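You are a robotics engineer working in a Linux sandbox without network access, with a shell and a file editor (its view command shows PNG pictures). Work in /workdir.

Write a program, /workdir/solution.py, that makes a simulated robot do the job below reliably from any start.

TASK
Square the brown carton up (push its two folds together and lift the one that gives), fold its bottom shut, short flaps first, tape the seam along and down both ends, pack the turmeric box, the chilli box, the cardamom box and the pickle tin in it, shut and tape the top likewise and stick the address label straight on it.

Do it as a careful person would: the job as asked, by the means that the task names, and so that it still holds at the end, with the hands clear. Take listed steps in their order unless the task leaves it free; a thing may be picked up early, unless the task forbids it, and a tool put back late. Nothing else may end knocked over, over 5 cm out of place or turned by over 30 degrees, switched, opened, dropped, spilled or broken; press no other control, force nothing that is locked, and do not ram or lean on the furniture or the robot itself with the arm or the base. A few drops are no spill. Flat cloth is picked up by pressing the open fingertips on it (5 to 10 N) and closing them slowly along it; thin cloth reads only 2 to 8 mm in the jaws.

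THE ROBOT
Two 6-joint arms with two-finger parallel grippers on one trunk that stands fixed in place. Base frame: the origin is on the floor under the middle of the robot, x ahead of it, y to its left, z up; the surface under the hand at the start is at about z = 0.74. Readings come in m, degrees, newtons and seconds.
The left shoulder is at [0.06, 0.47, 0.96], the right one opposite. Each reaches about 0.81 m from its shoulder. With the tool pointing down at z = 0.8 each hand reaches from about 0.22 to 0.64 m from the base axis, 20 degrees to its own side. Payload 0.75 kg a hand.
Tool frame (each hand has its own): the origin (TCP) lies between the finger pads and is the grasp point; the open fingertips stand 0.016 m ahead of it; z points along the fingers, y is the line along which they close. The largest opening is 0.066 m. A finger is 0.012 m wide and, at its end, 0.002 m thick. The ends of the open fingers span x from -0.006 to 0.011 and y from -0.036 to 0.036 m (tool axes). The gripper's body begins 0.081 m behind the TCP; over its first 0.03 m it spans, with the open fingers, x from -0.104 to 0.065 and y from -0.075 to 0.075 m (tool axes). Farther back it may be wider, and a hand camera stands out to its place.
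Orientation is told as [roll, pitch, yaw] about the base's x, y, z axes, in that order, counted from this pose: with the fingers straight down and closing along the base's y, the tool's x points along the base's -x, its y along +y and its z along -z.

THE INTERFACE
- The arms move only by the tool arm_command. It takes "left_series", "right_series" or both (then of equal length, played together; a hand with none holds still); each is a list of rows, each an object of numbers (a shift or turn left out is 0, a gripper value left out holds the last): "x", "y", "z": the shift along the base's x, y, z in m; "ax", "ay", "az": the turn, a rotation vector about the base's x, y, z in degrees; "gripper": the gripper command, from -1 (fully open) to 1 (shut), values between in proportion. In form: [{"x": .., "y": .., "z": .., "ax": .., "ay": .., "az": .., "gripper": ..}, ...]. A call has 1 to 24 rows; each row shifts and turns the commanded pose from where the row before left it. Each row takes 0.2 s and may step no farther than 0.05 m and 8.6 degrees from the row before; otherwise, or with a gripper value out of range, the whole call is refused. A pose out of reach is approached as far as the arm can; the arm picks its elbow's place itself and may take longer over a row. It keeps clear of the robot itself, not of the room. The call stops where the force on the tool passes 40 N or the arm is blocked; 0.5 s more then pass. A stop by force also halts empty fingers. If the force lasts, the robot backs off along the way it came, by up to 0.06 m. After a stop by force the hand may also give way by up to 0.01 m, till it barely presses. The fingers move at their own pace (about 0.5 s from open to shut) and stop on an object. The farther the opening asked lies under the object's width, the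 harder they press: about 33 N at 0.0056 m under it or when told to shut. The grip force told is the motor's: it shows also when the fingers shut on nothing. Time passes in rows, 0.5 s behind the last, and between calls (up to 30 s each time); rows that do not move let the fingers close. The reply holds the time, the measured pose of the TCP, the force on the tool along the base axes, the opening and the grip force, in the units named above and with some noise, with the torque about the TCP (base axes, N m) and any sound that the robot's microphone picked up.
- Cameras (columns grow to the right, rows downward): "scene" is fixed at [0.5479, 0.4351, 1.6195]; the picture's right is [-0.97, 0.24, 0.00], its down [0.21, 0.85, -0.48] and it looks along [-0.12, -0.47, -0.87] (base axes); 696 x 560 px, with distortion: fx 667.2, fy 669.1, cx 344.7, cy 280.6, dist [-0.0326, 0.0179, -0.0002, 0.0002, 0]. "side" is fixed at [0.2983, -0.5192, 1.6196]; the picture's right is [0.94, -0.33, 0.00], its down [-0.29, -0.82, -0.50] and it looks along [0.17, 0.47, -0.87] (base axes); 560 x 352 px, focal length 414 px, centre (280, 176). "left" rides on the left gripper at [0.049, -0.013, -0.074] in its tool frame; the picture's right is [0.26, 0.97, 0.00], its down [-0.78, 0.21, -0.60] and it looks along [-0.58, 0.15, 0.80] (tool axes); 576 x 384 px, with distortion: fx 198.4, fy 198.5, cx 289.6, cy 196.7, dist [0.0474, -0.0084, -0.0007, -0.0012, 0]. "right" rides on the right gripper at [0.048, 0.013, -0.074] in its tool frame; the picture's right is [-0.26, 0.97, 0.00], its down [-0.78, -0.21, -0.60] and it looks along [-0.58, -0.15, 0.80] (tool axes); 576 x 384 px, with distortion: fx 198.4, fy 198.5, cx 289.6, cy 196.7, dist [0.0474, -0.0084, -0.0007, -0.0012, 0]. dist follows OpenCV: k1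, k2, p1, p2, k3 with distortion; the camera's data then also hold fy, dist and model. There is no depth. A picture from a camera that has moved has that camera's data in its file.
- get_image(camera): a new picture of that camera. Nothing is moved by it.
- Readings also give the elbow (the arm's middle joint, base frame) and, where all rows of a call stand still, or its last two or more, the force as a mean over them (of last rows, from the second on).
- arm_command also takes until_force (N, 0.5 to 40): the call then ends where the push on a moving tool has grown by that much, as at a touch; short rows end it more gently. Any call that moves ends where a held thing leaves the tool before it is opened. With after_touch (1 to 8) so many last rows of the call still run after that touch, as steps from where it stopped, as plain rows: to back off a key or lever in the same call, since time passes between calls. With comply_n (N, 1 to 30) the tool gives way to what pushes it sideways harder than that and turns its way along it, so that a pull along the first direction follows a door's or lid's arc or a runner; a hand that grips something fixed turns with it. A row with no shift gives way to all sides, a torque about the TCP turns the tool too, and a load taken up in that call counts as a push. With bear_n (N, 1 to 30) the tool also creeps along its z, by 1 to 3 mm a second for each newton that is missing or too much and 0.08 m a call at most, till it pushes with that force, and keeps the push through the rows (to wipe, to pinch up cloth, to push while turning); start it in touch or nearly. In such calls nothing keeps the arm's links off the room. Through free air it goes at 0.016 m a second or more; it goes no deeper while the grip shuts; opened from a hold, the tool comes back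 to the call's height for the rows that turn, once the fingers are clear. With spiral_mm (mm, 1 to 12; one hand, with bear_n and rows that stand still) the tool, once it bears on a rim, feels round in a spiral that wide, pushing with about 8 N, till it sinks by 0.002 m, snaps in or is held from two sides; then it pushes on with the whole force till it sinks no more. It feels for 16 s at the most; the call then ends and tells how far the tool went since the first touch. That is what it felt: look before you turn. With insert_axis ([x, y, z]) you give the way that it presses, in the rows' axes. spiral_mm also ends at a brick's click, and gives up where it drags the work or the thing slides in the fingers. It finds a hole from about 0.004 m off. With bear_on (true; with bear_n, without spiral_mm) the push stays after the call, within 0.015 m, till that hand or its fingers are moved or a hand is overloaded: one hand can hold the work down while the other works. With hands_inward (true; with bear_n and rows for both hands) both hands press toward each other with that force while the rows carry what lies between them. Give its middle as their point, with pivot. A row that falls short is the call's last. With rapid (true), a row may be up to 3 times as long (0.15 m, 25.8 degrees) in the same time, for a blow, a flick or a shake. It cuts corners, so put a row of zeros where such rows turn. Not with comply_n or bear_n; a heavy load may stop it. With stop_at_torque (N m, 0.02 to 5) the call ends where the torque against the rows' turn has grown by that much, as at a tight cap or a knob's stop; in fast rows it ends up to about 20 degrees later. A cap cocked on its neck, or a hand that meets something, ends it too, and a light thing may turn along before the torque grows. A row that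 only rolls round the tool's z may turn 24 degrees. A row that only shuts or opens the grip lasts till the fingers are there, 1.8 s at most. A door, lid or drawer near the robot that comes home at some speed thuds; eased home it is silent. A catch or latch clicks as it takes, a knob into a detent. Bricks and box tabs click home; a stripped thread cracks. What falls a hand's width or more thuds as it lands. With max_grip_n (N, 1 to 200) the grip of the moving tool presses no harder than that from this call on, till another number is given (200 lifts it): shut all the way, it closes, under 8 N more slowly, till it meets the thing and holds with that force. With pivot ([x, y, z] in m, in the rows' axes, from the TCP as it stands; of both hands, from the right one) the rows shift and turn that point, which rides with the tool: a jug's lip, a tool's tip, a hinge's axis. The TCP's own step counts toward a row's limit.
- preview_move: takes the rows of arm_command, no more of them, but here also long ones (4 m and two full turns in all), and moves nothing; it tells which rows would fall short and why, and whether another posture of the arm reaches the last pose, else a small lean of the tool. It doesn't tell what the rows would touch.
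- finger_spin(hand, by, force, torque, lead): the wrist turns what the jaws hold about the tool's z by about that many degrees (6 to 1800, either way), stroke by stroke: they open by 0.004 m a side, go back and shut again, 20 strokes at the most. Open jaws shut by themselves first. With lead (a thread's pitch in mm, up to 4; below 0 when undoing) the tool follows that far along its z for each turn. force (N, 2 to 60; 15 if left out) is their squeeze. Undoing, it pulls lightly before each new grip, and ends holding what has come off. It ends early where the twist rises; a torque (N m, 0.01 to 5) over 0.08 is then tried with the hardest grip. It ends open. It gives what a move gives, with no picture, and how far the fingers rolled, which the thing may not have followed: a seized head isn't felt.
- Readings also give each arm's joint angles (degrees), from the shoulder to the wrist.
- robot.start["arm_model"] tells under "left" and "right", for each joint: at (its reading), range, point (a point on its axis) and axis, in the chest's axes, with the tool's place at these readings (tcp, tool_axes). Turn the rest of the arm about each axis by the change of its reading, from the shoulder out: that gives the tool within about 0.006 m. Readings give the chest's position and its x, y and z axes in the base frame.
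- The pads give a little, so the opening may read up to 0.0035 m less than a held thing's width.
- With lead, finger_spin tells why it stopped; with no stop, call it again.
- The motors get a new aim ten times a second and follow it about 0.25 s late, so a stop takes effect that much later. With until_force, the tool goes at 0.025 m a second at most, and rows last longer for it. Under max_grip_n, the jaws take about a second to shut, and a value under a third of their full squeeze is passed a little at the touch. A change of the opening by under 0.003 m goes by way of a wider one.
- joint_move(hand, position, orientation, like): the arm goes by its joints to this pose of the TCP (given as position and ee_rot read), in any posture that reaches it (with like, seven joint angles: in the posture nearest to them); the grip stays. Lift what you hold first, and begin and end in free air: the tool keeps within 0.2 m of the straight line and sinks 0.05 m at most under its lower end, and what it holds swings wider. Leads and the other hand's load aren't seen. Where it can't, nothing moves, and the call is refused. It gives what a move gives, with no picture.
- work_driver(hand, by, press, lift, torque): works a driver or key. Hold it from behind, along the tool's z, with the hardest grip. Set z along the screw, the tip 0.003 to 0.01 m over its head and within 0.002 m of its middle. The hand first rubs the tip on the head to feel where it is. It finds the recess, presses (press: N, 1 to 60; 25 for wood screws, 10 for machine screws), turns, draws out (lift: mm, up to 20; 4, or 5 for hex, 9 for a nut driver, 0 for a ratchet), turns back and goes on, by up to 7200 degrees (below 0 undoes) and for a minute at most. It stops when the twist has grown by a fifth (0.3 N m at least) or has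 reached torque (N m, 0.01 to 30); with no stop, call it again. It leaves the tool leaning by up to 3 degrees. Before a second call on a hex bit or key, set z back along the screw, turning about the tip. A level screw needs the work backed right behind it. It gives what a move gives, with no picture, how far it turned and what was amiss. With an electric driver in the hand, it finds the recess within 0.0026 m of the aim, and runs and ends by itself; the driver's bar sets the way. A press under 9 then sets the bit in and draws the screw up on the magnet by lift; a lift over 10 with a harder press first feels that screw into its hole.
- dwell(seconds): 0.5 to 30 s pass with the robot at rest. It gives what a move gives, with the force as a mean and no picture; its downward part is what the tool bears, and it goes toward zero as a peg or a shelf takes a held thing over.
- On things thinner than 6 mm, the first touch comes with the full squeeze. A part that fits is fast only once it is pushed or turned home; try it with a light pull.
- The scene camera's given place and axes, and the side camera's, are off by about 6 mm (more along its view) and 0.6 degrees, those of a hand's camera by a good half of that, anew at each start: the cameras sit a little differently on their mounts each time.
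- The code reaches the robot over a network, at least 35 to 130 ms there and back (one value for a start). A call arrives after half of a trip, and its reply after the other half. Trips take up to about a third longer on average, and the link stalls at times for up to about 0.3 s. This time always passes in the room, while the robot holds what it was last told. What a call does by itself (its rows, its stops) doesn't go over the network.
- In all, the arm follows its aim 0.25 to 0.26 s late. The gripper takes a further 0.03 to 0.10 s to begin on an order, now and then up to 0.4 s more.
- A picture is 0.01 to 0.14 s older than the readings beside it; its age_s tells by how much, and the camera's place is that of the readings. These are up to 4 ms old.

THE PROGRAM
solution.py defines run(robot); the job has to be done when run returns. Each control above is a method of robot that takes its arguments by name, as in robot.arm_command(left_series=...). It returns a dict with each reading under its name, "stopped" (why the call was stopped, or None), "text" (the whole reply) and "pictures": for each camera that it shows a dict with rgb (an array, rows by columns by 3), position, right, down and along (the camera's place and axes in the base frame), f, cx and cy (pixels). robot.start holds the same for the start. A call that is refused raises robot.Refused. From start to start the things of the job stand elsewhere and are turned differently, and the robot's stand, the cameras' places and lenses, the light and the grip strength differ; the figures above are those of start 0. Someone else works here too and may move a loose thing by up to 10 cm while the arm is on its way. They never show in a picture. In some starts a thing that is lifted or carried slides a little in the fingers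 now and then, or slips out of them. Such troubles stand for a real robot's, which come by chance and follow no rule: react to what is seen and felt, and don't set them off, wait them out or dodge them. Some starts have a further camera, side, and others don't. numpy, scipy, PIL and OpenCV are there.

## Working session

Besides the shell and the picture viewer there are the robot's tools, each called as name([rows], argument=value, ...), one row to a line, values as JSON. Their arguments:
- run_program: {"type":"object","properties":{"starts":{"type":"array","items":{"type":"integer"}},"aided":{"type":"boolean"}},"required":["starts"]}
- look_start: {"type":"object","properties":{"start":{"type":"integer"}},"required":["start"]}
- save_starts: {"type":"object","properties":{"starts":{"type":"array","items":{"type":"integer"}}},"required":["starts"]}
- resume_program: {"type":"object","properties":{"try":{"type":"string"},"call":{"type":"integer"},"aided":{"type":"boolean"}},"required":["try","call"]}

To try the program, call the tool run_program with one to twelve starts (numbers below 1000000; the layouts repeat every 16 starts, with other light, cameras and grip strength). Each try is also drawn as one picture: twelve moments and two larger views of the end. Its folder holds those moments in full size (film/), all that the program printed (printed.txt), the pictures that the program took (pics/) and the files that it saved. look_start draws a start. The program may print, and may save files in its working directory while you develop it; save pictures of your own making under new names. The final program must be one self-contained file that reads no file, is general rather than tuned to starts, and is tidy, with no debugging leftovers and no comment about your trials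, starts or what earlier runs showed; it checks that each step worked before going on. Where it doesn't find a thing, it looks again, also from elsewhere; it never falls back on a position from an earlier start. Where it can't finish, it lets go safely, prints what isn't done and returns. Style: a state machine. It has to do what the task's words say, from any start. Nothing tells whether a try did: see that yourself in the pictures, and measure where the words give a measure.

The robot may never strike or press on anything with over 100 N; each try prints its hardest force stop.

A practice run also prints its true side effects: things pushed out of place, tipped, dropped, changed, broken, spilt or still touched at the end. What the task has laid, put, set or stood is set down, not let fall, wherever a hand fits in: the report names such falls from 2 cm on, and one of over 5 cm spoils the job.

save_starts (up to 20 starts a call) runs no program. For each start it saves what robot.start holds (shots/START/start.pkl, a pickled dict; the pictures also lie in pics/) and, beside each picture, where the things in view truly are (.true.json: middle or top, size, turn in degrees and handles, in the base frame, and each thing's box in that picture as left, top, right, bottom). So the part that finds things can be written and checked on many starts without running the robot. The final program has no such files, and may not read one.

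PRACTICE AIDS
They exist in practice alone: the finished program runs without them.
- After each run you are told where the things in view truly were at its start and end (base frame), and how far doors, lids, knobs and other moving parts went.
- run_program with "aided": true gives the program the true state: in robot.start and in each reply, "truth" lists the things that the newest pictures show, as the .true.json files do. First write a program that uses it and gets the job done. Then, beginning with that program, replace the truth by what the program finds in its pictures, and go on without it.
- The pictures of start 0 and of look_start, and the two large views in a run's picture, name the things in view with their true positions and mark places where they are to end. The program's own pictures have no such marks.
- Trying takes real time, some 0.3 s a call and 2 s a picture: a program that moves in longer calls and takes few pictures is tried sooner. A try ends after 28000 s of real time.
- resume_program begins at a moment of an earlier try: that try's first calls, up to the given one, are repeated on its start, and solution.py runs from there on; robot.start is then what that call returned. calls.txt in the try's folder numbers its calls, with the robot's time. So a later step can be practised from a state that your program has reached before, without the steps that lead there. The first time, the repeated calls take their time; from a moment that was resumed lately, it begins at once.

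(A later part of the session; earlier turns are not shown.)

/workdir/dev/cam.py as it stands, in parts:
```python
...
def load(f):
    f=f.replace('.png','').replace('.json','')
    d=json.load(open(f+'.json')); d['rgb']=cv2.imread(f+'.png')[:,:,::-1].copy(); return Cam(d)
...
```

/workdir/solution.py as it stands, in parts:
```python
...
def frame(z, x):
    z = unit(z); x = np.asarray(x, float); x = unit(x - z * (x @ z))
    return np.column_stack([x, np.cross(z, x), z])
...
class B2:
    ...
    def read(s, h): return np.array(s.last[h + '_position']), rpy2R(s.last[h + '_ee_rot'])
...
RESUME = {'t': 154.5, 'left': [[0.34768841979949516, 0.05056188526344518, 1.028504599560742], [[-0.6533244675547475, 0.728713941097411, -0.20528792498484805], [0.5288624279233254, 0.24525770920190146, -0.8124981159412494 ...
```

View /workdir/v/a.png

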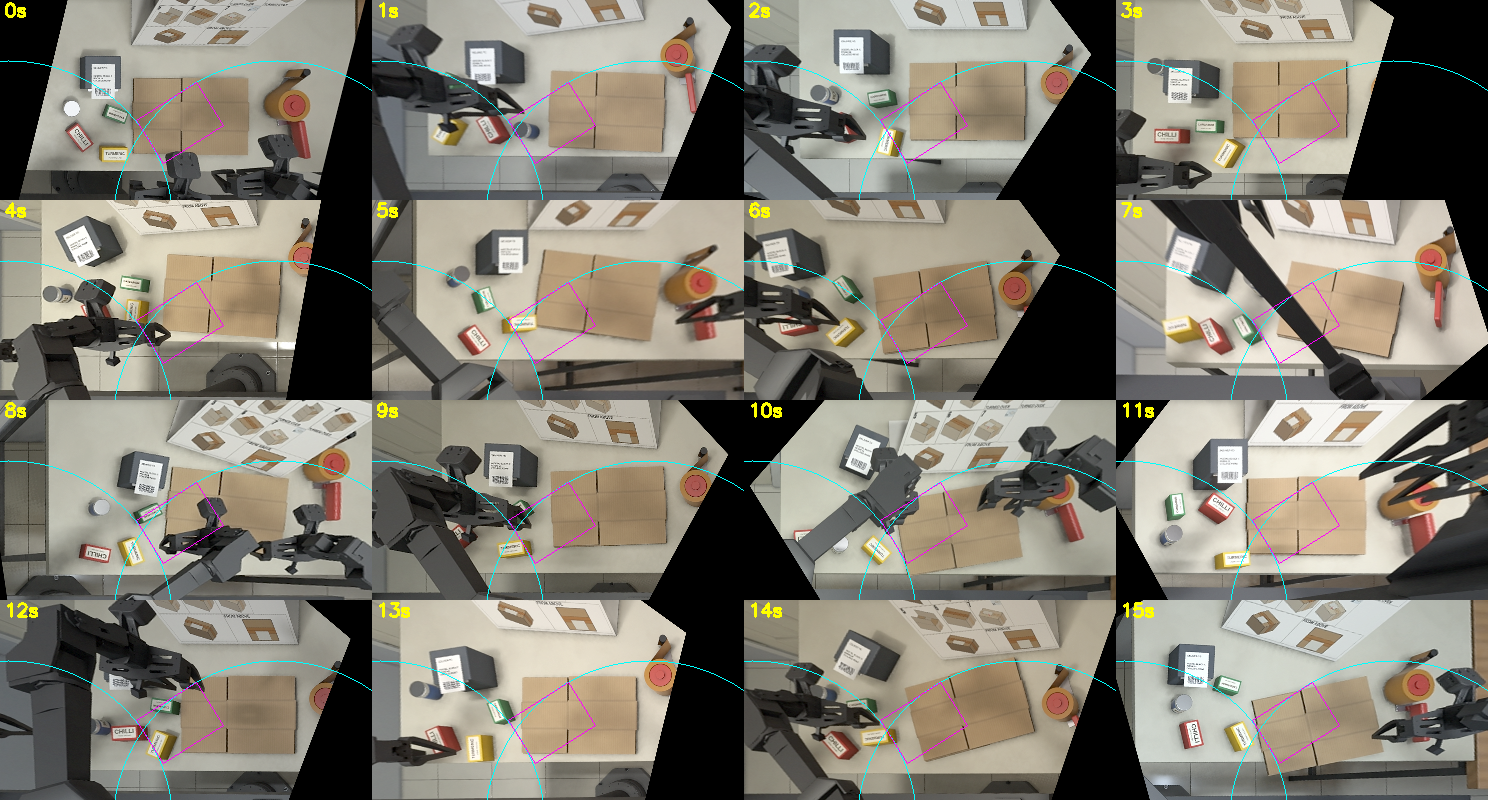

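```bash
mkdir -p /workdir/src; cd /workdir; cat > src/10_geometry.py <<'E'
"""Square up a flat carton, tape its bottom, pack it, tape its top and label it.

Lengths are in metres and angles in degrees, in the robot's base frame.
"""
from collections import namedtuple

import cv2
import numpy as np
from scipy.optimize import least_squares
from scipy.spatial.transform import Rotation

AHEAD, LEFT, UP = np.eye(3)


class Trouble(Exception):
    """A step did not work."""


# ---------------------------------------------------------------- geometry

def sin(angle):
    return np.sin(np.radians(angle))


def cos(angle):
    return np.cos(np.radians(angle))


def vec(*values):
    return np.array(values, float)


def norm(v):
    return float(np.linalg.norm(v))


def unit(v):
    return np.asarray(v, float) / norm(v)


def heading(angle):
    return vec(cos(angle), sin(angle), 0)


def bearing(v):
    return float(np.degrees(np.arctan2(v[1], v[0])))


def wrap(angle, period=360):
    return (angle + period / 2) % period - period / 2


def turn(rotvec):
    return cv2.Rodrigues(np.radians(np.asarray(rotvec, float)))[0]


def rotvec(matrix):
    return np.degrees(Rotation.from_matrix(matrix).as_rotvec())


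def about_y(angle):
    c, s = cos(angle), sin(angle)
    return np.array([[c, 0, s], [0, 1, 0], [-s, 0, c]])


def about_z(angle):
    c, s = cos(angle), sin(angle)
    return np.array([[c, -s, 0], [s, c, 0], [0, 0, 1]])


def tool_axes(along, camera_side):
    """The tool pointing `along`, with its camera towards `camera_side`."""
    z = unit(along)
    x = unit(camera_side - z * (camera_side @ z))
    return np.column_stack([x, np.cross(z, x), z])


def leaning(towards, tilt):
    """The tool tilted from straight down `towards` a level direction, camera underneath."""
    return tool_axes(towards * sin(tilt) - UP * cos(tilt), -towards * cos(tilt) - UP * sin(tilt))


class Box(namedtuple("Box", "middle axes half")):
    def distance(self, points):
        beyond = np.abs((points - self.middle) @ self.axes) - self.half
        return np.linalg.norm(np.maximum(beyond, 0), axis=-1) + np.minimum(beyond.max(axis=-1), 0)

    def corners(self):
        signs = np.array([(i, j, k) for i in (-1, 1) for j in (-1, 1) for k in (-1, 1)])
        return self.middle + (signs * self.half) @ self.axes.T


def clearance(balls, boxes):
    """The least gap between balls (rows of x, y, z, radius) and boxes."""
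    return min((float((box.distance(balls[:, :3]) - balls[:, 3]).min()) for box in boxes), default=1.0)


E
cat > src/20_arms.py <<'E'
# ---------------------------------------------------------------- arms

WIDE = 0.066
FINGERTIP = vec(0.002, 0, 0.016)

# Where an arm's working point is to go; what is left out stays as it is.
Goal = namedtuple("Goal", "place axes opening", defaults=(None, None, None))


class Arm:
    """Kinematics of one arm, and what it was last told.

    True joint angles are the readings plus `offset`. Moves are planned in true
    angles and sent as the poses that the robot would read there.
    """
    ELBOW, FOREARM, HAND = vec(0.05955, 0, 0.3), 0.3, 0.1997
    LOW = vec(-170, -99, 33, -169, -100, -169)
    HIGH = vec(170, 65, 165, 169, 120, 169)
    FRICTION = vec(0.15, 0.85, 0.45, 0.05, 0.15, 0.15)  # how far each joint trails its aim

    def __init__(self, name):
        self.name = name
        self.sign = 1 if name == "right" else -1
        self.shoulder = vec(0.06, -0.47 * self.sign, 0.96)
        self.offset = np.zeros(6)
        self.trailing = np.zeros(6)
        self.point = FINGERTIP
        self.load = np.zeros((0, 4))  # balls round what the hand holds, in tool axes
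        self.reading = self.width = self.force = self.aim = self.told = None

    def chain(self, q):
        """Elbow, wrist, TCP and tool axes."""
        upper = about_z(self.sign * q[0]) @ about_y(q[1])
        fore = upper @ about_y(q[2])
        axes = fore @ about_z(self.sign * q[3]) @ about_y(q[4]) @ about_z(self.sign * q[5])
        elbow = self.shoulder + upper @ self.ELBOW
        wrist = elbow + fore[:, 2] * self.FOREARM
        return elbow, wrist, wrist + axes[:, 2] * self.HAND, axes

    def pose(self, q):
        _, _, tcp, axes = self.chain(q)
        return Goal(tcp + axes @ self.point, axes)

    def postures(self, goal):
        """The joint angles, within their limits, that reach the goal."""
        wrist = goal.place - goal.axes @ (self.point + UP * self.HAND) - self.shoulder
        upper = norm(self.ELBOW)
        crook = np.degrees(np.arctan2(self.ELBOW[0], self.ELBOW[2]))
        c = (wrist @ wrist - upper ** 2 - self.FOREARM ** 2) / (2 * upper * self.FOREARM)
        if abs(c) > 1:
            return []
        bend = np.degrees(np.arccos(c))
        lift = np.degrees(np.arctan2(norm(wrist[:2]), wrist[2])
                          - np.arctan2(self.FOREARM * sin(bend), upper + self.FOREARM * c))
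        m = (about_z(bearing(wrist)) @ about_y(lift + bend)).T @ goal.axes
        pitch = np.degrees(np.arccos(np.clip(m[2, 2], -1, 1)))
        found = [vec(self.sign * bearing(wrist), lift - crook, bend + crook, self.sign * bearing(s * m[:, 2]),
                     s * pitch, self.sign * bearing(s * vec(-m[2, 0], m[2, 1]))) for s in (1, -1)]
        return [q for q in found if np.all((q - self.offset > self.LOW) & (q - self.offset < self.HIGH))]

    def follow(self, q, goal):
        """The posture for a goal near the pose at q, or None."""
        found = [p for p in self.postures(goal) if np.abs(p - q).max() < 60]
        return found[0] if found else None

    def balls(self, q, opening):
        """Balls round the fingers, hand, load and forearm."""
        elbow, wrist, tcp, axes = self.chain(q)
        hand = np.vstack([hand_balls(opening), self.load])
        hand[:, :3] = tcp + hand[:, :3] @ axes.T
        return np.vstack([hand, np.c_[np.linspace(wrist, elbow, 7), np.full(7, 0.035)]])

    @property
    def goal(self):
        return self.pose(self.aim)

    @property
    def now(self):
        return self.pose(self.reading + self.offset)

    def by(self, shift, opening=None):
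        return Goal(self.goal.place + shift, None, opening)

    def back(self, distance, opening=None):
        return self.by(-self.goal.axes[:, 2] * distance, opening)

    def settle(self):
        """Take the readings as what the arm is being told; right only where it presses on nothing."""
        self.told = self.chain(self.reading + self.FRICTION * self.trailing)[2:]

    def row(self, q, opening):
        """The row of arm_command that takes the arm on to the true angles q."""
        self.trailing = np.clip(self.trailing + (q - self.aim) / 0.15, -1, 1)
        self.aim = q
        tcp, axes = self.chain(q - self.offset + self.FRICTION * self.trailing)[2:]
        shift, twist = tcp - self.told[0], rotvec(axes @ self.told[1].T)
        shift *= 0.0499 / max(0.0499, norm(shift))
        twist *= 8.55 / max(8.55, norm(twist))
        self.told = self.told[0] + shift, turn(twist) @ self.told[1]
        row = dict(zip(("x", "y", "z", "ax", "ay", "az"), map(float, np.r_[shift, twist])))
        if opening is not None:
            row["gripper"] = float(np.clip(1 - 2 * opening / WIDE, -1, 1))
        return row


def hand_balls(opening):
    half = opening / 2
    side = [(x, half + r, z, r) for z, r, xs in ((0.012, 0.003, (-0.003, 0.008)), (-0.005, 0.004, (-0.008, 0.01)),
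                                                 (-0.025, 0.007, (-0.011, 0.012)), (-0.05, 0.011, (-0.017, 0.017)))
            for x in xs] + [(0, half + 0.025, -0.092, 0.017), (0, 0.03, -0.095, 0.022)]
    middle = [(0.054, 0.013, -0.087, 0.012), (0.054, -0.013, -0.087, 0.012), (-0.081, 0, -0.105, 0.027),
              (-0.045, 0, -0.12, 0.02), (0, 0, -0.115, 0.033), (0, 0, -0.155, 0.033)]
    return np.array(side + [(x, -y, z, r) for x, y, z, r in side] + middle)


def between(start, end, part):
    return Goal(start.place + (end.place - start.place) * part,
                turn(rotvec(end.axes @ start.axes.T) * part) @ start.axes, end.opening)


def completed(goal, before):
    return Goal(before.place if goal.place is None else goal.place,
                before.axes if goal.axes is None else goal.axes, goal.opening)


def plan_lines(paths, starts, step=0.035):
    """Rows of {arm: (angles, opening)} along straight lines through the goals, the arms in step.

    Gives None where a line leaves the arm's reach.
    """
    rows, q = [], dict(starts)
    for k in range(max(map(len, paths.values()))):
        legs = {}
        for arm, path in paths.items():
            start = arm.pose(q[arm])
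            legs[arm] = start, completed(path[k] if k < len(path) else Goal(), start)
        count = 1.0
        for arm, (start, end) in legs.items():
            length, angle = norm(end.place - start.place), norm(rotvec(end.axes @ start.axes.T))
            count = max(count, length / step, angle / 7, (length + np.radians(angle) * norm(arm.point)) / 0.04)
        done, stride = 0.0, 1 / np.ceil(count)
        while done < 1 - 1e-6:
            for share in (1, 1 / 2, 1 / 4, 1 / 8, 1 / 16):
                part = min(1.0, done + stride * share)
                new = {arm: arm.follow(q[arm], between(*legs[arm], part)) for arm in paths}
                if all(p is not None and np.abs(p - q[arm]).max() < 12 for arm, p in new.items()):
                    break
            else:
                return None
            done, q = part, new
            rows.append({arm: (q[arm], legs[arm][1].opening) for arm in paths})
    return rows


def plan_swing(arm, postures):
    """Joint angles, row by row, straight from each posture to the next."""
    rows = []
    for start, end in zip(postures, postures[1:]):
        poses = [arm.chain(q)[2:] for q in np.linspace(start, end, 9)]
        pace = max(max(norm(b[0] - a[0]) / 0.042, norm(rotvec(b[1] @ a[1].T)) / 7.5) for a, b in zip(poses, poses[1:]))
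        rows += list(np.linspace(start, end, int(max(8 * pace, np.abs(end - start).max() / 11)) + 2)[1:])
    return rows


class Body:
    """Both arms, moved through the robot's controls."""
    REST = vec(5, -35, 105, 0, 80, 0)

    def __init__(self, robot, obstacles):
        self.robot = robot
        self.obstacles = obstacles
        self.left, self.right = self.arms = Arm("left"), Arm("right")
        self.take(robot.start)
        for arm in self.arms:
            self.start_afresh(arm)

    def take(self, reply):
        for arm in self.arms:
            arm.reading = np.delete(np.asarray(reply[arm.name + "_joint angles"], float), 2)
            arm.width = reply[arm.name + "_gripper_width"]
            arm.force = vec(*reply[arm.name + "_ft_force"])
        self.time = reply["t"]

    @staticmethod
    def start_afresh(arm):
        arm.settle()
        arm.aim = arm.reading + arm.offset

    def play(self, rows, **options):
        """Send planned rows; tells whether they ran to their end."""
        for first in range(0, len(rows), 24):
            part, began = rows[first:first + 24], self.time
            series = {arm.name + "_series": [arm.row(*row[arm]) for row in part] for arm in part[0]}
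            reply = self.robot.arm_command(**series, **options)
            self.take(reply)
            if reply["stopped"] or self.time - began < 0.2 * len(part):
                for arm in part[0]:
                    self.start_afresh(arm)
                return False
        return True

    def move(self, left=None, right=None, step=0.035, may_stop=False, **options):
        """Go along straight lines through a goal, or a list of goals, for either hand."""
        paths = {arm: [path] if isinstance(path, Goal) else path
                 for arm, path in zip(self.arms, (left, right)) if path is not None}
        rows = plan_lines(paths, {arm: arm.aim for arm in paths}, step)
        if rows is None:
            raise Trouble("a move leads out of reach")
        ended = self.play(rows, **options)
        if not ended and not may_stop:
            raise Trouble("a move was stopped")
        return ended

    def move_one(self, arm, path, **options):
        return self.move(**{arm.name: path}, **options)

    def carry(self, middle, *stages, step=0.03):
        """Move both hands as one body by each (shift, turn about `middle`) in turn."""
        paths = {arm.name: [arm.goal] for arm in self.arms}
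        for shift, twist in stages:
            count = int(norm(twist) / 6) + 1
            part = turn(twist / count)
            for _ in range(count):
                for path in paths.values():
                    path.append(Goal(middle + part @ (path[-1].place - middle) + shift / count, part @ path[-1].axes))
                middle = middle + shift / count
        self.move(**{name: path[1:] for name, path in paths.items()}, step=step)

    def correct(self, *arms):
        """In free air, take out what the hands have come to rest beside their goals."""
        for _ in range(2):
            off = [arm for arm in arms if norm(arm.now.place - arm.goal.place) > 0.0025]
            for arm in arms:
                arm.settle()
            if not off:
                return
            goals = {arm.name: arm.goal for arm in off}
            for arm in off:
                self.start_afresh(arm)
            self.move(**goals)

    def room(self, arm, q, opening):
        """How near the arm in this posture comes to things or to the other arm."""
        other = self.right if arm is self.left else self.left
        mine, theirs = arm.balls(q, opening), other.balls(other.aim, other.width)
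        gaps = np.linalg.norm(mine[:, None, :3] - theirs[:, :3], axis=2) - mine[:, 3:] - theirs[:, 3]
        return min(clearance(mine, self.obstacles()), float(gaps.min()) - 0.015)

    def swing(self, arm, end, opening=None):
        """Go through free air to a posture, by a higher way where things lie between."""
        width = max(arm.width, opening or 0)

        def raised(q, height):
            place, axes, _ = arm.pose(q)
            inwards = unit((arm.shoulder - place) * vec(1, 1, 0))
            for nearer in (0, 0.05, 0.1):
                for p in arm.postures(Goal(place + UP * height + inwards * nearer, axes)):
                    if np.abs(p - q).max() < 60:
                        return p
            return q + vec(0, -110 * height, 0, 0, 0, 0)

        ways = [[]] + [way for h in (0.06, 0.13, 0.22) for a, b in [(raised(arm.aim, h), raised(end, h))]
                       for way in ([a], [b], [a, b], [a, self.REST, b])]
        needed = min(0.03, self.room(arm, arm.aim, width), self.room(arm, end, width)) - 0.003
        best = None
        for way in ways:
            rows = plan_swing(arm, [arm.aim] + way + [end])
            room = min(self.room(arm, q, width) for q in rows)
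            if best is None or room > best[0]:
                best = room, rows
            if room >= needed:
                break
        if best[0] < min(needed, 0.005):
            raise Trouble("no free way for the %s arm" % arm.name)
        if not self.play([{arm: (q, opening)} for q in best[1]]):
            raise Trouble("the %s arm was stopped on its way" % arm.name)
        if np.abs(arm.reading + arm.offset - end).max() > 40:
            self.unwind(arm, end)
        arm.settle()

    def unwind(self, arm, q):
        """Reach a posture by the joints, where the wrist has come to lie the other way round."""
        tcp, axes = arm.chain(q - arm.offset)[2:]
        told = Rotation.from_matrix(axes @ np.diag([-1.0, 1, -1])).as_euler("xyz", degrees=True)
        self.take(self.robot.joint_move(hand=arm.name, position=tcp.tolist(), orientation=told.tolist(),
                                        like=np.insert(q - arm.offset, 2, 0).tolist()))
        arm.aim = q

    @staticmethod
    def posture_for(arm, path):
        """The nearest posture at the path's first goal from which the whole path can be followed."""
        found = [q for q in arm.postures(path[0]) if plan_lines({arm: path}, {arm: q}) is not None]
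        return min(found, key=lambda q: np.abs(q - arm.aim).sum(), default=None)

    def approach(self, arm, *path):
        """Go through free air to the first goal of a path that is to be followed next."""
        q = self.posture_for(arm, list(path))
        if q is None:
            raise Trouble("the %s arm does not reach" % arm.name)
        self.swing(arm, q, path[0].opening)
        self.correct(arm)

    def rest(self, *arms):
        for arm in arms:
            self.swing(arm, self.REST)


E
cat > src/30_things.py <<'E'
# ---------------------------------------------------------------- things

class Carton:
    """The standing carton.

    `along` runs down the seam to the end on the robot's left, `across` to the
    far side; `rim` is the height of the upper short flaps' folds.
    """
    LENGTH, WIDTH, DEPTH, FLAP, BOARD = 0.244, 0.174, 0.094, 0.085, 0.0035
    STEP = 0.004  # the long flaps fold this much beyond the short ones

    def __init__(self, x, y, yaw, table, upright=False, corner=90.0):
        self.x, self.y, self.yaw, self.table = x, y, yaw, table
        self.upright = upright  # on its shut bottom, not on its open top flaps
        self.corner = corner  # the angle in the near left corner
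        self.flaps = np.zeros(4)  # how far the upper left, right, near and far flap are folded in

    @property
    def rim(self):
        return self.table + self.DEPTH + self.STEP + (self.BOARD / 2 if self.upright else self.FLAP)

    @property
    def along(self):
        return heading(self.yaw + 90)

    @property
    def across(self):
        return heading(self.yaw)

    def at(self, along, across, up):
        return vec(self.x, self.y, self.rim + up) + self.along * along + heading(self.yaw + self.corner - 90) * across

    def panels(self):
        """The four walls, down to the table, and the four upper flaps."""
        walls, flaps = [], []
        ends = heading(self.yaw + self.corner)
        for middle, outwards, width, angle in zip(
                (self.at(self.LENGTH / 2, 0, 0), self.at(-self.LENGTH / 2, 0, 0),
                 self.at(0, -self.WIDTH / 2, self.STEP), self.at(0, self.WIDTH / 2, self.STEP)),
                (ends, -ends, -self.across, self.across), (self.WIDTH, self.WIDTH, self.LENGTH, self.LENGTH),
                self.flaps):
            fold, height = np.cross(UP, outwards), middle[2] - self.table
            walls.append(Box(middle - UP * height / 2, np.column_stack([outwards, fold, UP]),
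                             vec(self.BOARD, width + self.BOARD, height) / 2))
            spoke = UP * cos(angle) - outwards * sin(angle)
            flaps.append(Box(middle + spoke * self.FLAP / 2, np.column_stack([np.cross(fold, spoke), fold, spoke]),
                             vec(self.BOARD, width - 3 * self.BOARD, self.FLAP) / 2))
        return walls + flaps


class Gun(namedtuple("Gun", "place axes")):
    """The tape gun. Its axes run along the handle to the nose, to the roll's side, and along the roller."""
    ROLLER, ROLLER_RADIUS = vec(0.236, -0.0325, 0), 0.012
    ROLL, ROLL_RADIUS = vec(0.132, 0.0275, 0), 0.0525
    BLADE = vec(0.223, -0.008, 0)
    GRIP = vec(0.048, 0, -0.007)
    BALLS = np.array([(-0.05, 0, 0, 0.025), (0, 0, 0, 0.025), (0.132, 0.0275, 0, 0.056), (0.225, -0.025, 0, 0.028)])

    def at(self, point):
        return self.place + self.axes @ point

    def boxes(self):
        return [Box(self.at(vec(0.004, 0, 0)), self.axes, vec(0.07, 0.011, 0.022)),
                Box(self.at(vec(0.16, 0.018, 0)), self.axes, vec(0.09, 0.063, 0.029))]


E
cat > src/60_job.py <<'E'
# ---------------------------------------------------------------- the job

class Job:
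    def __init__(self, robot):
        self.body = Body(robot, self.obstacles)
        self.left, self.right = self.body.arms
        self.table = 0.74
        self.carton = self.gun = None

    def obstacles(self):
        boxes = [Box(vec(0.8, 0, self.table - 0.1), np.eye(3), vec(0.6, 1.2, 0.1)),
                 Box(vec(0, 0, 0.6), np.eye(3), vec(0.17, 0.7, 0.23))]
        if self.carton:
            boxes += self.carton.panels()
        if self.gun and not len(self.right.load):
            boxes += self.gun.boxes()
        return boxes

    def shift_carton(self, x, y, yaw):
        """Take the carton by its ends, which squares it, and put it at the given place."""
        body, c = self.body, self.carton
        middle, ends = c.at(0, 0, -0.03), heading(c.yaw + c.corner)

        def hands(gap, up=0.0):
            return {arm.name: Goal(middle - arm.sign * c.along * (c.LENGTH / 2 + gap) + UP * up,
                                   leaning(arm.sign * ends, 65), 0.06) for arm in body.arms}
        for arm in body.arms:
            body.approach(arm, hands(0.03)[arm.name], hands(0)[arm.name])
        body.move(**hands(-0.003), step=0.006)
        shift = vec(x - c.x, y - c.y, 0)
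        body.carry(middle, (UP * 0.01, np.zeros(3)), (shift, UP * (yaw - c.yaw)), (-UP * 0.011, np.zeros(3)), step=0.015)
        c.x, c.y, c.yaw = x, y, yaw
        body.move(**{arm.name: arm.by(-arm.sign * c.along * 0.03) for arm in body.arms}, step=0.008)

    def fold_short_flaps(self):
        body, c = self.body, self.carton

        def arc(arm, angle):
            return Goal(c.at(-arm.sign * (0.123 - 0.06 * sin(angle)), 0, 0.003 + 0.06 * cos(angle)),
                        leaning(arm.sign * c.along, 50), 0.06)
        angles = (-20, 0, 20, 45, 70, 92, 110)
        for arm in body.arms:
            body.approach(arm, *[arc(arm, a) for a in angles])
        body.move(**{arm.name: [arc(arm, a) for a in angles[1:]] for arm in body.arms}, step=0.01)
        self.note("short")
        c.flaps[:2] = 60
        body.move(left=[Goal(c.at(0.07, 0, 0.04)), Goal(c.at(0.1, 0.04, 0.05), None, 0.025)])
        body.correct(self.left)
        body.move(left=[Goal(c.at(0.092, 0.04, 0.015)), Goal(c.at(0.088, 0.04, -0.005)), Goal(c.at(0.09, 0.04, -0.025))],
                  step=0.012)
        pinching = leaning(c.across, 15)
        body.move(right=[Goal(c.at(-0.07, 0, 0.03)), Goal(c.at(-0.11, 0, 0.09))])
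        body.approach(self.right, Goal(c.at(-0.12, 0.015, 0.06), pinching, WIDE), Goal(c.at(-0.12, 0.015, -0.03)))
        body.move(right=[Goal(c.at(-0.118, 0.015, 0)), Goal(c.at(-0.12, 0.015, -0.03))], step=0.01)
        body.move(right=Goal(opening=0))
        self.note("pinch")
        body.move(right=Goal(opening=WIDE))
        body.move(right=[Goal(c.at(-0.118, 0.015, 0.03)), Goal(c.at(-0.15, 0.0, 0.09))])
        c.flaps[:2] = 118, 91

    def fold_long_flaps(self):
        body, c = self.body, self.carton

        def grip(arm, angle, out=0.0, opening=None):
            """The right hand takes the near flap by its right end, the left the far flap by its left end."""
            spoke = UP * cos(angle) + arm.sign * c.across * sin(angle)
            along = arm.sign * c.along * sin(65) - spoke * cos(65)
            place = c.at(-arm.sign * 0.09, -arm.sign * c.WIDTH / 2, c.STEP) + spoke * 0.06
            return Goal(place - along * out, tool_axes(along, -spoke), opening)
        for arm in (self.right, self.left):
            if arm is self.left:
                body.move(left=[Goal(c.at(0.1, 0.04, 0)), Goal(c.at(0.13, 0.04, 0.03)), Goal(c.at(0.16, 0.04, 0.06))],
                          step=0.02)
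            folding = [grip(arm, a) for a in range(0, 73, 6)]
            body.approach(arm, grip(arm, 0, 0.06, 0.04), *folding)
            body.move_one(arm, folding[0], step=0.015)
            body.move_one(arm, Goal(opening=0))
            body.move_one(arm, folding[1:])
            c.flaps[2 if arm is self.right else 3] = 70
            self.note("fold " + arm.name, "scene")
        body.move(left=[grip(self.left, a) for a in range(66, 35, -6)])
        body.move(left=Goal(opening=0.025))
        body.move(left=grip(self.left, 36, 0.06))
        c.flaps[[0, 3]] = 88, 36
        self.note("creased", "scene")
        pressing = leaning(-c.along, 45)
        arc = [Goal(c.at(0.08, 0.089 - 0.056 * sin(a) - 0.034, 0.006 + 0.056 * cos(a))) for a in (25, 40, 55, 72)]
        body.approach(self.left, Goal(arc[0].place + UP * 0.05, pressing, WIDE), *arc)
        body.move(left=arc, step=0.008)
        self.note("straddle", "scene")
        body.move(right=Goal(opening=0.012))
        body.move(right=self.right.by(-c.along * 0.06), step=0.012)
        body.move(left=Goal(c.at(0.08, 0, -0.012)), step=0.008)
        c.flaps[:] = 90
        self.note("held", "scene")

    def take_gun(self):
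        body, arm, gun = self.body, self.right, self.gun
        arm.point = np.zeros(3)
        grip = Goal(gun.at(gun.GRIP), leaning(gun.axes[:, 0], 13))
        body.approach(arm, Goal(grip.place + UP * 0.07, grip.axes, 0.045), grip)
        body.move(right=grip, step=0.012)
        body.move(right=Goal(opening=0))
        body.move(right=arm.by(UP * 0.16), step=0.012)
        hanging = gun.axes @ about_y(24)
        self.gun_in_hand = Gun(grip.axes.T @ hanging @ -gun.GRIP, grip.axes.T @ hanging)
        self.see_gun_in_hand()
        arm.point = self.gun_in_hand.at(gun.ROLLER)
        arm.load = np.array([(*self.gun_in_hand.at(ball[:3]), ball[3]) for ball in gun.BALLS])

    def roller(self, along, up, lean):
        """The roller's axis over the seam, with the handle leaning towards the left end."""
        c = self.carton
        nose = -UP * cos(lean) - c.along * sin(lean)
        axes = np.column_stack([nose, np.cross(-c.across, nose), -c.across])
        return Goal(c.at(along, 0, up), axes @ self.gun_in_hand.axes.T)


E
cat > dev/shim.py <<'E'

# ======================= DEV ONLY
import pickle, base64, json, time, traceback, sys
np.set_printoptions(precision=4, suppress=True, linewidth=170)
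LOG = open('log.txt', 'w')
def log(*a): print(*a, file=LOG); LOG.flush()
class Rec:
    def __init__(s, r): s._r = r; s.start = r.start; s.Refused = r.Refused; s.n = 0; s.truth = {}; s.last = r.start
    def __getattr__(s, n):
        def f(**k):
            t0 = s.last.get('t', 0); o = getattr(s._r, n)(**k); s.n += 1
            if 'left_position' in o: s.last = o
            rows = len(k.get('left_series') or k.get('right_series') or [])
            if o.get('stopped') or (rows and o['t'] - t0 < .2 * rows): log('  !!', n, s.n, o.get('t'), str(o.get('stopped'))[:150], '|', o['text'][:0 if o.get('stopped') else 250].replace('\n', ' '))
            for kk in o:
                if 'sound' in kk or 'hear' in kk: log('  sound', s.n, o[kk])
            for t in o.get('truth') or []: s.truth[t['name']] = t
            return o
        return f
def show(job, tag=''):
    for a in job.body.arms:
        g, n = a.goal, a.now
        log(' ', tag, a.name[0], n.place.round(3), 'e', np.int32(np.round((n.place - g.place) * 1000)), np.int32(np.round(rotvec(n.axes @ g.axes.T))), 'F', np.int32(a.force), 'q', np.int32(a.reading), 'w', a.width)
def truth(job, *cams):
    r = job.body.robot; r.truth = {}
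    for c in cams or ('scene',): r.get_image(camera=c)
    return r.truth
def note(job, tag, *cams):
    s = ''; th = {}
    if cams and LOOKS:
        th = truth(job, *cams)
        for n in sorted(th):
            if 'now' in th[n] and ('wall' not in n or 'left' in n) and abs(th[n]['now']) > 2: s += ' %s=%d' % (''.join(w[0] for w in n.split()[2:]), th[n]['now'])
        for n in th:
            if n == 'brown carton' or 'tape' in n: s += ' | %s %s y%s t%s' % (n[-6:], th[n].get('centre'), th[n].get('yaw'), th[n].get('tilt'))
    log('*', tag, 'call', job.body.robot.n + CALL0, 't', job.body.time, s); show(job); return th
Job.note = note
LOOKS = True; CALL0 = 0
def checkpoint(job, name):
    r = job.body.robot; job.body.robot = None
    pickle.dump((r.n + CALL0, job, {k: v for k, v in r.last.items() if k not in ('pictures', 'truth')}), open('ck_%s.pkl' % name, 'wb')); job.body.robot = r
    log('== checkpoint', name, 'call', r.n + CALL0, 't', job.body.time)
class _U(pickle.Unpickler):
    def find_class(s, m, n): return globals()[n] if n in globals() and not m.startswith(('numpy', 'builtins', 'collections', 'scipy')) else super().find_class(m, n)
def begin(robot):
    """gives (job, name of the checkpoint resumed or None)"""
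    global CALL0
    import io, types
    m = types.ModuleType(__name__); m.__dict__.update(globals()); sys.modules.setdefault(__name__, m); sys.modules[__name__].__dict__.update(globals())
    robot = Rec(robot)
    if 'left_position' not in robot.start: robot.start = robot.last = robot.dwell(seconds=.5)
    if robot.start['t'] > 1:
        best = min(((_U(io.BytesIO(base64.b64decode(v))).load(), k) for k, v in RESUME.items()), key=lambda a: abs(a[0][1].body.time - robot.start['t']))
        (CALL0, job, _), name = best; job.body.robot = robot; job.body.take(robot.start)
        return job, name
    return Job(robot), None
def true_carton(job, upright=False):
    th = note(job, 'see', 'side'); W = {k: th.get('brown carton' + k) for k in ('', ' back wall', ' left wall', ' right wall')}
    if not all(W.values()): th = dict(th, **truth(job, 'scene')); W = {k: th.get('brown carton' + k) for k in W}
    if W['']['tilt'] == 0: job.carton = job.carton or Carton(.47, -.09, -10, .74, upright); return
    P = {k: vec(*v['centre']) for k, v in W.items() if v}
    mid = (P[''] + P[' back wall']) / 2 if ' back wall' in P else (P[' left wall'] + P[' right wall']) / 2
    yaw = wrap(W['']['yaw'] + 90, 180); job.carton = Carton(mid[0], mid[1], yaw, .74, upright, 90 + wrap(bearing(mid - P['']) - yaw, 180))
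    log('  carton', mid, yaw, job.carton.corner)
def true_gun_in_hand(job):
    th = note(job, 'gun', 'right'); g = th.get('red tape gun')
    if not g: return
    a = job.right; _, _, tcp, R = a.chain(a.reading + a.offset); G = about_z(g['yaw']) @ about_y(g['tilt']); old = job.gun_in_hand.at(Gun.ROLLER)
    job.gun_in_hand = Gun(R.T @ (vec(*g['handles'][0]) - tcp), R.T @ G); log('  roller', old, job.gun_in_hand.at(Gun.ROLLER))
OFF0 = {'right': vec(-1.1, -0.2, 0.9, 3.5, -2.7, -3.6), 'left': vec(1.5, -0.8, 1.3, -2.1, -3.7, -2.2)}
E
cat > dev/b.sh <<'E'
#!/bin/bash
# b.sh exp [run:checkpoint ...] : builds solution.py = src + shim + exp (+ embedded checkpoints), dry-runs each entry
cd /workdir; X=$1; shift; cat src/*.py dev/shim.py $X > solution.py
python3 - "$@" >> solution.py <<'P'
import sys,glob,base64
print('RESUME =',{a.split(':')[1]+'@'+a.split(':')[0]:base64.b64encode(open(glob.glob('/workdir/runs/'+a.split(':')[0]+'*/ck_'+a.split(':')[1]+'.pkl')[0],'rb').read()).decode() for a in sys.argv[1:] if a!='0'})
P
[ -n "$NODRY" ] || for a in "${@:-0}"; do python3 dev/dry2.py $a 2>&1 | tail -6; done; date
E
chmod +x dev/b.sh; cat > dev/dry2.py <<'E'
import sys,os,pickle,numpy as np,json,glob,types
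os.makedirs('/tmp/dry',exist_ok=True); os.chdir('/tmp/dry')
M=types.ModuleType('solution'); sys.modules['solution']=M; exec(compile(open('/workdir/solution.py').read(),'/workdir/solution.py','exec'),M.__dict__)
class Fake:
    class Refused(Exception): pass
    def __init__(s):
        s.start=pickle.load(open('/workdir/shots/%s/start.pkl'%os.environ.get('ST',0),'rb'))
        if sys.argv[1]!='0':
            r,c=sys.argv[1].split(':'); n,_,last=M._U(open(glob.glob(f'/workdir/runs/{r}*/ck_{c}.pkl')[0],'rb')).load(); s.start.update(last); print('resume',sys.argv[1],'call',n)
        s.L=dict(s.start); s.A={h:M.Arm(h) for h in ('left','right')}; s.q={h:np.delete(s.start[h+'_joint angles'],2) for h in s.A}
        for a in s.A.values(): a.point=np.zeros(3); a.LOW=a.LOW-4; a.HIGH=a.HIGH+4
        s.c={h:s.A[h].pose(s.q[h]) for h in s.A}
    def arm_command(s,**k):
        for h,a in s.A.items():
            for r in k.get(h+'_series',[]):
                s.c[h]=M.Goal(s.c[h].place+[r.get(x,0) for x in 'xyz'],M.turn([r.get('a'+x,0) for x in 'xyz'])@s.c[h].axes)
                s.q[h]=min(a.postures(s.c[h]),key=lambda q:abs(q-s.q[h]).sum())
                if 'gripper' in r: s.L[h+'_gripper_width']=round((1-r['gripper'])*.033,4)
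            s.L[h+'_joint angles']=list(np.insert(s.q[h],2,0))
        s.L['t']=round(s.L['t']+.2*len(k.get('left_series') or k.get('right_series'))+.8,1); s.L['stopped']=None
        return dict(s.L)
    def dwell(s,**k): return dict(s.L)
    def get_image(s,**k): return {'pictures':s.start.get('pictures'),'truth':json.load(open('/workdir/shots/%s/pics/000_scene.true.json'%os.environ.get('ST',0)))['things']}
M.DRY=True; F=Fake(); M.run(F); print('dry ok, t',F.L['t'])
E
cat > dev/x1.py <<'E'
Job.see_gun_in_hand = true_gun_in_hand
def square(j):
    b=j.body; G=lambda p,R=None,o=None: Goal(None if p is None else vec(*p),R,o)
    X=0.446; yA=0.035; yB=-0.205; yC=-0.375; z0=0.743
    RR=lambda a: leaning(LEFT,a); RL=lambda a: leaning(-LEFT,a)
    b.move(left=[G([.313,yA+0.012,0.86],RL(0),.05),G([.313,yA+0.012,0.79])], right=[G([X,yC-0.015,0.9],RR(18),.05),G([X,yC-0.015,0.79])])
    b.correct(*b.arms)
    b.move(left=[G([.313,yA+0.012,0.75]),G([.313,yA+0.2,0.75]),G([.313,yA+0.18,0.83]),G([X,yA+0.012,0.81],RL(8)),G([X,yA+0.012,0.75]),G([X,yA+0.2,0.75]),G([X-.015,yA+0.006,0.77],RL(40))],step=.02)
    X-=.015
    b.move(left=G([X,yA+0.006,0.742]), right=G([X,yC-0.012,0.745]),step=.01)
    b.move(right=G([X,yC+0.018,0.746]),step=.004)
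    def arc(a): return G([X,np.interp(a,[30,60],[-.196,-.203])-np.interp(a,[45,90],[.161,.15])*cos(a),z0+np.interp(a,[45,90],[.161,.15])*sin(a)],RR(min(18+a*.8,70)))
    b.move(right=[arc(a) for a in (5,10,20,30)],step=.008); j.note(30,'side')
    b.move(right=[arc(a) for a in (45,60,75,90)],left=[G([X,yA+0.006,z],RL(t)) for z,t in ((.744,42),(.746,45),(.752,48),(.76,53))],step=.01)
    B=(10,20,30,45)
    b.move(left=[G([X,yB+.244*cos(be),z0+.03+.244*sin(be)],RL(min(53+be*1.2,85))) for be in B],right=[G(None,RR(min(70+be*.5,85))) for be in B],step=.012)
    c=(j.left.goal.place+j.right.goal.place)/2; d=unit(j.left.goal.place-c)
    b.move(left=G(c+d*.083),right=G(c-d*.083)); j.note('sq','side')
    to=vec(.43,-.15,.97); lean=np.degrees(np.arcsin(d[2]))
    b.carry(c,(to-c,vec(0,0,0)),(vec(0,0,0),LEFT*90),(vec(0,0,0),UP*(lean+22)),(UP*(.887-.97),vec(0,0,0))); j.note('down','side')
    to[2]=.887; d=heading(112)
    b.move(left=G(to+d*.15,about_z(-25)@j.left.goal.axes),right=G(to-d*.15,about_z(-25)@j.right.goal.axes),step=.004)
    b.move(left=j.left.back(.03),right=j.right.back(.03))
def tape(j):
    b,c=j.body,j.carton; R=j.roller
    top=.006+.012-.007; e=.124+.012-.005
    A=[R(-.165,-.04,-22),R(-e,-.04,-22),R(-e,0,-22),R(-.127,.008,-18),R(-.115,top,-12),R(-.04,top,0),R(.03,top,5),R(.115,top,15),R(.128,.009,30),R(.134,0,42),R(.134,-.06,42)]
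    b.approach(j.right,*A); j.note('pre','side','left','right')
    b.move(right=A[1],step=.005); j.note('wall','side')
    b.move(right=A[2],step=.005); j.note('up','side')
    b.move(right=A[3:5],step=.005); j.note('edge','side')
    b.move(right=A[5],step=.008); j.note('top','side','left')
    b.move(right=A[6],step=.008); j.note('top2','side','right')
    hold=leaning(-heading(c.yaw+55),58)
    b.move(left=[Goal(c.at(.085,0,.03)),Goal(c.at(.09,.07,.04),hold,.01)]); b.correct(j.left)
    b.move(left=[Goal(c.at(.06,.062,.02)),Goal(c.at(.06,.062,-.008))],step=.01); j.note('hold2','scene')
    b.move(right=A[7],step=.008); j.note('top3','scene')
    b.move(right=A[8:10],step=.005); j.note('edge2','scene')
    b.move(right=A[10],step=.005); j.note('down','scene','right'); b.move(right=Goal()); checkpoint(j,'down')
def cut(j):
    b,c=j.body,j.carton; R=j.roller
    b.move(right=R(.137,-.062,30),step=.005); j.note('tilt30','scene')
    b.move(right=R(.142,-.062,20),step=.005); j.note('tilt20','scene','right')
    b.move(right=R(.17,-.05,20),step=.005); j.note('out','scene')
    b.move(right=R(.18,.05,20),step=.01); j.note('away','scene','side')
def run(robot):
    j,ck=begin(robot); ck=ck and ck.split('@')[0]
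    if not ck:
        for a in j.body.arms: a.offset=OFF0[a.name]; j.body.start_afresh(a)
        j.gun=Gun(vec(.366,-.539,.769),about_z(10))
    def place(j): true_carton(j); j.shift_carton(.42,-.17,30); true_carton(j)
    steps=[('stood',square),('placed',place),('short',Job.fold_short_flaps),('held',Job.fold_long_flaps),('gun',Job.take_gun),('down',tape),('cut',cut)]
    for n,f in steps[[s[0] for s in steps].index(ck)+1 if ck else 0:]:
        f(j); j.body.move(right=Goal()); checkpoint(j,n)
E
dev/b.sh dev/x1.py; grep -v "^==" /tmp/dry/log.txt | cut -c1-110 | tail -70
```

```text
  File "/workdir/solution.py", line 324, in carry
    self.move(**{name: path[1:] for name, path in paths.items()}, step=step)
    ~~~~~~~~~^^^^^^^^^^^^^^^^^^^^^^^^^^^^^^^^^^^^^^^^^^^^^^^^^^^^^^^^^^^^^^^
  File "/workdir/solution.py", line 305, in move
    raise Trouble("a move leads out of reach")
solution.Trouble: a move leads out of reach
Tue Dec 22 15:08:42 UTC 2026
* 30 call 10 t 27.2  | carton [0.446, -0.085, 0.742] y-90.0 t0
   l [0.428 0.044 0.727] e [ -3   3 -15] [ 1  1 -1] F [0 0 0] q [ 36  49  86  63  38 -99] w 0.05
   r [ 0.427 -0.336  0.821] e [-4 -1 -2] [0 0 1] F [0 0 0] q [   0   23  114   49   59 -125] w 0.05
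* sq call 14 t 37.0  | carton [0.446, -0.085, 0.742] y-90.0 t0
   l [ 0.429 -0.036  0.927] e [ -2   2 -16] [ 1  0 -1] F [0 0 0] q [  36   42   87  113   61 -131] w 0.05
   r [ 0.428 -0.196  0.891] e [-3  1 -4] [0 0 1] F [0 0 0] q [  10   35  112   90   84 -145] w 0.05
```

```bash
cd /workdir; python3 - <<'P'
s=open('dev/x1.py').read()
a=s.index("    b.carry(c,"); e=s.index("    b.move(left=j.left.back(.03)")
s=s[:a]+'''    b.carry(c,(to-c,vec(0,0,0)),(vec(0,0,0),LEFT*90))
    H=[heading(a)*.083 for a in np.linspace(90-lean,118,6)]; b.move(left=[G(to+h) for h in H],right=[G(to-h) for h in H],step=.01)
    to[2]=.887; d=heading(118); b.move(left=G(to+d*.083),right=G(to-d*.083),step=.015); j.note('down','side')
    b.move(left=G(to+d*.15),right=G(to-d*.15),step=.004)
'''+s[e:]
open('dev/x1.py','w').write(s)
P
dev/b.sh dev/x1.py; grep -v "^==" /tmp/dry/log.txt | sed 's/| carton.*//; s/ e \[.*F \[0 0 0\]//' | tail -70
```

```text
  File "/workdir/solution.py", line 324, in carry
    self.move(**{name: path[1:] for name, path in paths.items()}, step=step)
    ~~~~~~~~~^^^^^^^^^^^^^^^^^^^^^^^^^^^^^^^^^^^^^^^^^^^^^^^^^^^^^^^^^^^^^^^
  File "/workdir/solution.py", line 305, in move
    raise Trouble("a move leads out of reach")
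solution.Trouble: a move leads out of reach
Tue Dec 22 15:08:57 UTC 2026
* 30 call 10 t 27.2  
   l [0.428 0.044 0.727] q [ 36  49  86  63  38 -99] w 0.05
   r [ 0.427 -0.336  0.821] q [   0   23  114   49   59 -125] w 0.05
* sq call 14 t 37.0  
   l [ 0.429 -0.036  0.927] q [  36   42   87  113   61 -131] w 0.05
   r [ 0.428 -0.196  0.891] q [  10   35  112   90   84 -145] w 0.05
* down call 18 t 46.6  
   l [ 0.387 -0.074  0.872] q [ 41  54  81 120  69 -50] w 0.05
   r [ 0.464 -0.222  0.874] q [  5  47  98  86  93 -52] w 0.05
* see call 22 t 52.8  
   l [0.359 0.018 0.884] q [ 34  44 104 118  79 -61] w 0.05
   r [ 0.498 -0.314  0.875] q [ -6  51  88  77 101 -46] w 0.05
```

```bash
cd /workdir; python3 - <<'P'
s=open('src/20_arms.py').read()
a=s.index("    def carry("); e=s.index("    def correct(")
s=s[:a]+s[e:]
s=s.replace('''def plan_lines(''','''def carried(goal, middle, *stages):
    """The goals of a hand on a thing that makes each (shift, turn about its middle) in turn."""
    path = [goal]
    for shift, twist in stages:
        count = int(norm(twist) / 6) + 1
        part = turn(twist / count)
        for _ in range(count):
            path.append(Goal(middle + part @ (path[-1].place - middle) + shift / count, part @ path[-1].axes))
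            middle = middle + shift / count
    return path[1:]


def plan_lines(''',1)
a=s.index("    @staticmethod\n    def posture_for"); e=s.index("    def rest(")
s=s[:a]+'''    @staticmethod
    def choose(arm, paths):
        """The first path, with its starting posture, that the arm can follow without straightening its wrist.

        Failing that, the one that straightens it least; None if none can be followed.
        """
        best = None
        for path in paths:
            for q in sorted(arm.postures(path[0]), key=lambda p: np.abs(p - arm.aim).sum()):
                rows = plan_lines({arm: path}, {arm: q})
                if rows:
                    bend = min(abs(row[arm][0][4]) for row in rows)
                    if bend >= 18:
                        return path, q
                    if best is None or bend > best[0] + 1:
                        best = bend, path, q
        return best and best[1:]

    def approach(self, arm, *paths):
        """Go through free air to the start of the best of these paths, and give that path."""
        chosen = self.choose(arm, paths)
        if not chosen:
            raise Trouble("the %s arm does not reach" % arm.name)
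        path, q = chosen
        self.swing(arm, q, path[0].opening)
        self.correct(arm)
        return path

'''+s[e:]
open('src/20_arms.py','w').write(s)
s=open('src/10_geometry.py').read()
s=s.replace("AHEAD, LEFT, UP = np.eye(3)\n","AHEAD, LEFT, UP = np.eye(3)\nNONE = np.zeros(3)\n"); open('src/10_geometry.py','w').write(s)
s=open('src/60_job.py').read()
a=s.index("        def hands(gap"); e=s.index("    def fold_short")
s=s[:a]+'''        stages = (UP * 0.01, NONE), (vec(x - c.x, y - c.y, 0), UP * (yaw - c.yaw)), (-UP * 0.011, NONE)

        def path(arm, tilt):
            near, on = (Goal(middle - arm.sign * c.along * (c.LENGTH / 2 + gap), leaning(arm.sign * ends, tilt), 0.06)
                        for gap in (0.03, -0.003))
            return [near, on] + carried(on, middle, *stages)
        paths = {arm.name: body.approach(arm, *[path(arm, tilt) for tilt in (65, 50, 80, 40)]) for arm in body.arms}
        body.move(**{name: p[1] for name, p in paths.items()}, step=0.006)
        body.move(**{name: p[2:] for name, p in paths.items()}, step=0.015)
        c.x, c.y, c.yaw = x, y, yaw
        body.move(**{arm.name: arm.by(-arm.sign * c.along * 0.03) for arm in body.arms}, step=0.008)

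'''+s[e:]
s=s.replace("heading(c.yaw + c.corner)\n\n        stages","heading(c.yaw + c.corner)\n        stages")
s=s.replace("body.approach(arm, *[arc(arm, a) for a in angles])","body.approach(arm, [arc(arm, a) for a in angles])")
s=s.replace("body.approach(self.right, Goal(c.at(-0.12, 0.015, 0.06), pinching, WIDE), Goal(c.at(-0.12, 0.015, -0.03)))","body.approach(self.right, [Goal(c.at(-0.12, 0.015, 0.06), pinching, WIDE), Goal(c.at(-0.12, 0.015, -0.03))])")
s=s.replace("body.approach(arm, grip(arm, 0, 0.06, 0.04), *folding)","body.approach(arm, [grip(arm, 0, 0.06, 0.04)] + folding)")
s=s.replace("body.approach(self.left, Goal(arc[0].place + UP * 0.05, pressing, WIDE), *arc)","body.approach(self.left, [Goal(arc[0].place + UP * 0.05, pressing, WIDE)] + arc)")
s=s.replace("body.approach(arm, Goal(grip.place + UP * 0.07, grip.axes, 0.045), grip)","body.approach(arm, [Goal(grip.place + UP * 0.07, grip.axes, 0.045), grip])")
open('src/60_job.py','w').write(s)
s=open('dev/x1.py').read()
s=s.replace("b.carry(c,(to-c,vec(0,0,0)),(vec(0,0,0),LEFT*90))","b.move(**{a.name:carried(a.goal,c,(to-c,NONE),(NONE,LEFT*90)) for a in b.arms})").replace("b.approach(j.right,*A)","b.approach(j.right,A)")
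open('dev/x1.py','w').write(s)
P
cat > dev/dl.sh <<'E'
#!/bin/bash
grep -v "^==" /tmp/dry/log.txt | sed 's/| carton.*//; s/ e \[.*F \[[^]]*\]//; s/ w [0-9.]*$//; s/call.*//' | tr -s ' ' | tr -d '\n' | sed 's/\*/\n/g' | tail -${1:-40}; echo
E
chmod +x dev/dl.sh; dev/b.sh dev/x1.py; dev/dl.sh
```

```text
  File "/workdir/solution.py", line 560, in fold_long_flaps
    body.approach(arm, [grip(arm, 0, 0.06, 0.04)] + folding)
    ~~~~~~~~~~~~~^^^^^^^^^^^^^^^^^^^^^^^^^^^^^^^^^^^^^^^^^^^
  File "/workdir/solution.py", line 409, in approach
    raise Trouble("the %s arm does not reach" % arm.name)
solution.Trouble: the right arm does not reach
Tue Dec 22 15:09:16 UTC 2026

 30  l [0.428 0.044 0.727] q [ 36 49 86 63 38 -99] r [ 0.427 -0.336 0.821] q [ 0 23 114 49 59 -125]
 sq  l [ 0.429 -0.036 0.927] q [ 36 42 87 113 61 -131] r [ 0.428 -0.196 0.891] q [ 10 35 112 90 84 -145]
 down  l [ 0.387 -0.074 0.872] q [ 41 54 81 120 69 -50] r [ 0.464 -0.222 0.874] q [ 5 47 98 86 93 -52]
 see  l [0.359 0.018 0.884] q [ 34 44 104 118 79 -61] r [ 0.498 -0.314 0.875] q [ -6 51 88 77 101 -46]
 see  l [ 0.342 -0.039 0.887] q [ 59 33 114 3 -44 2] r [ 0.492 -0.301 0.879] q [ 1 49 67 49 104 -123]
 short  l [ 0.386 -0.109 0.881] q [59 39 75 0 20 5] r [ 0.45 -0.229 0.902] q [ 13 33 82 43 88 -117]
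 pinch  l [ 0.409 -0.068 0.872] q [ 54 36 82 15 16 -12] r [ 0.491 -0.267 0.893] q [25 18 95 -1 53 -2]
```

```bash
cd /workdir; python3 - <<'P'
s=open('src/60_job.py').read()
s=s.replace("leaning(arm.sign * c.along, 50), 0.06)","leaning(arm.sign * c.along, 45 + 5 * arm.sign), 0.06)")
s=s.replace("def grip(arm, angle, out=0.0, opening=None):","def grip(arm, side, angle, out=0.0, opening=None):").replace("tool_axes(along, -spoke)","tool_axes(along, side * spoke)")
s=s.replace('''            folding = [grip(arm, a) for a in range(0, 73, 6)]
            body.approach(arm, [grip(arm, 0, 0.06, 0.04)] + folding)
''','''            folding = body.approach(arm, *[[grip(arm, side, 0, 0.06, 0.04)] + [grip(arm, side, a) for a in range(0, 73, 6)]
                                           for side in (-1, 1)])[1:]
''')
s=s.replace("body.move(left=[grip(self.left, a) for a in range(66, 35, -6)])","body.move(left=folding[:5:-1])").replace("body.move(left=grip(self.left, 36, 0.06))","body.move(left=self.left.back(0.06))")
s=s.replace("leaning(-c.along, 45)","leaning(-c.along, 42)")
open('src/60_job.py','w').write(s)
P
dev/b.sh dev/x1.py; dev/dl.sh
```

```text
              ~~~~~~~~~~~~~^^^^^^^^^^^^^^^^^^^^^^^^^^^^^^^^^^^^^^^^^^^^^^^^^^^^^^^^^^^^^^^^^^^^^^^^^^^^^^^^^^^^^^^^
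                                   for side in (-1, 1)])[1:]
                                   ^^^^^^^^^^^^^^^^^^^^^
  File "/workdir/solution.py", line 409, in approach
    raise Trouble("the %s arm does not reach" % arm.name)
solution.Trouble: the right arm does not reach
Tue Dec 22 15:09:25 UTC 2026

 30  l [0.428 0.044 0.727] q [ 36 49 86 63 38 -99] r [ 0.427 -0.336 0.821] q [ 0 23 114 49 59 -125]
 sq  l [ 0.429 -0.036 0.927] q [ 36 42 87 113 61 -131] r [ 0.428 -0.196 0.891] q [ 10 35 112 90 84 -145]
 down  l [ 0.387 -0.074 0.872] q [ 41 54 81 120 69 -50] r [ 0.464 -0.222 0.874] q [ 5 47 98 86 93 -52]
 see  l [0.359 0.018 0.884] q [ 34 44 104 118 79 -61] r [ 0.498 -0.314 0.875] q [ -6 51 88 77 101 -46]
 see  l [ 0.342 -0.039 0.887] q [ 59 33 114 3 -44 2] r [ 0.492 -0.301 0.879] q [ 1 49 67 49 104 -123]
 short  l [ 0.386 -0.109 0.881] q [59 43 62 1 39 3] r [ 0.45 -0.229 0.902] q [ 13 33 82 43 88 -117]
 pinch  l [ 0.409 -0.068 0.873] q [54 39 72 6 34 -4] r [ 0.491 -0.267 0.893] q [25 18 95 -1 53 -2]
```

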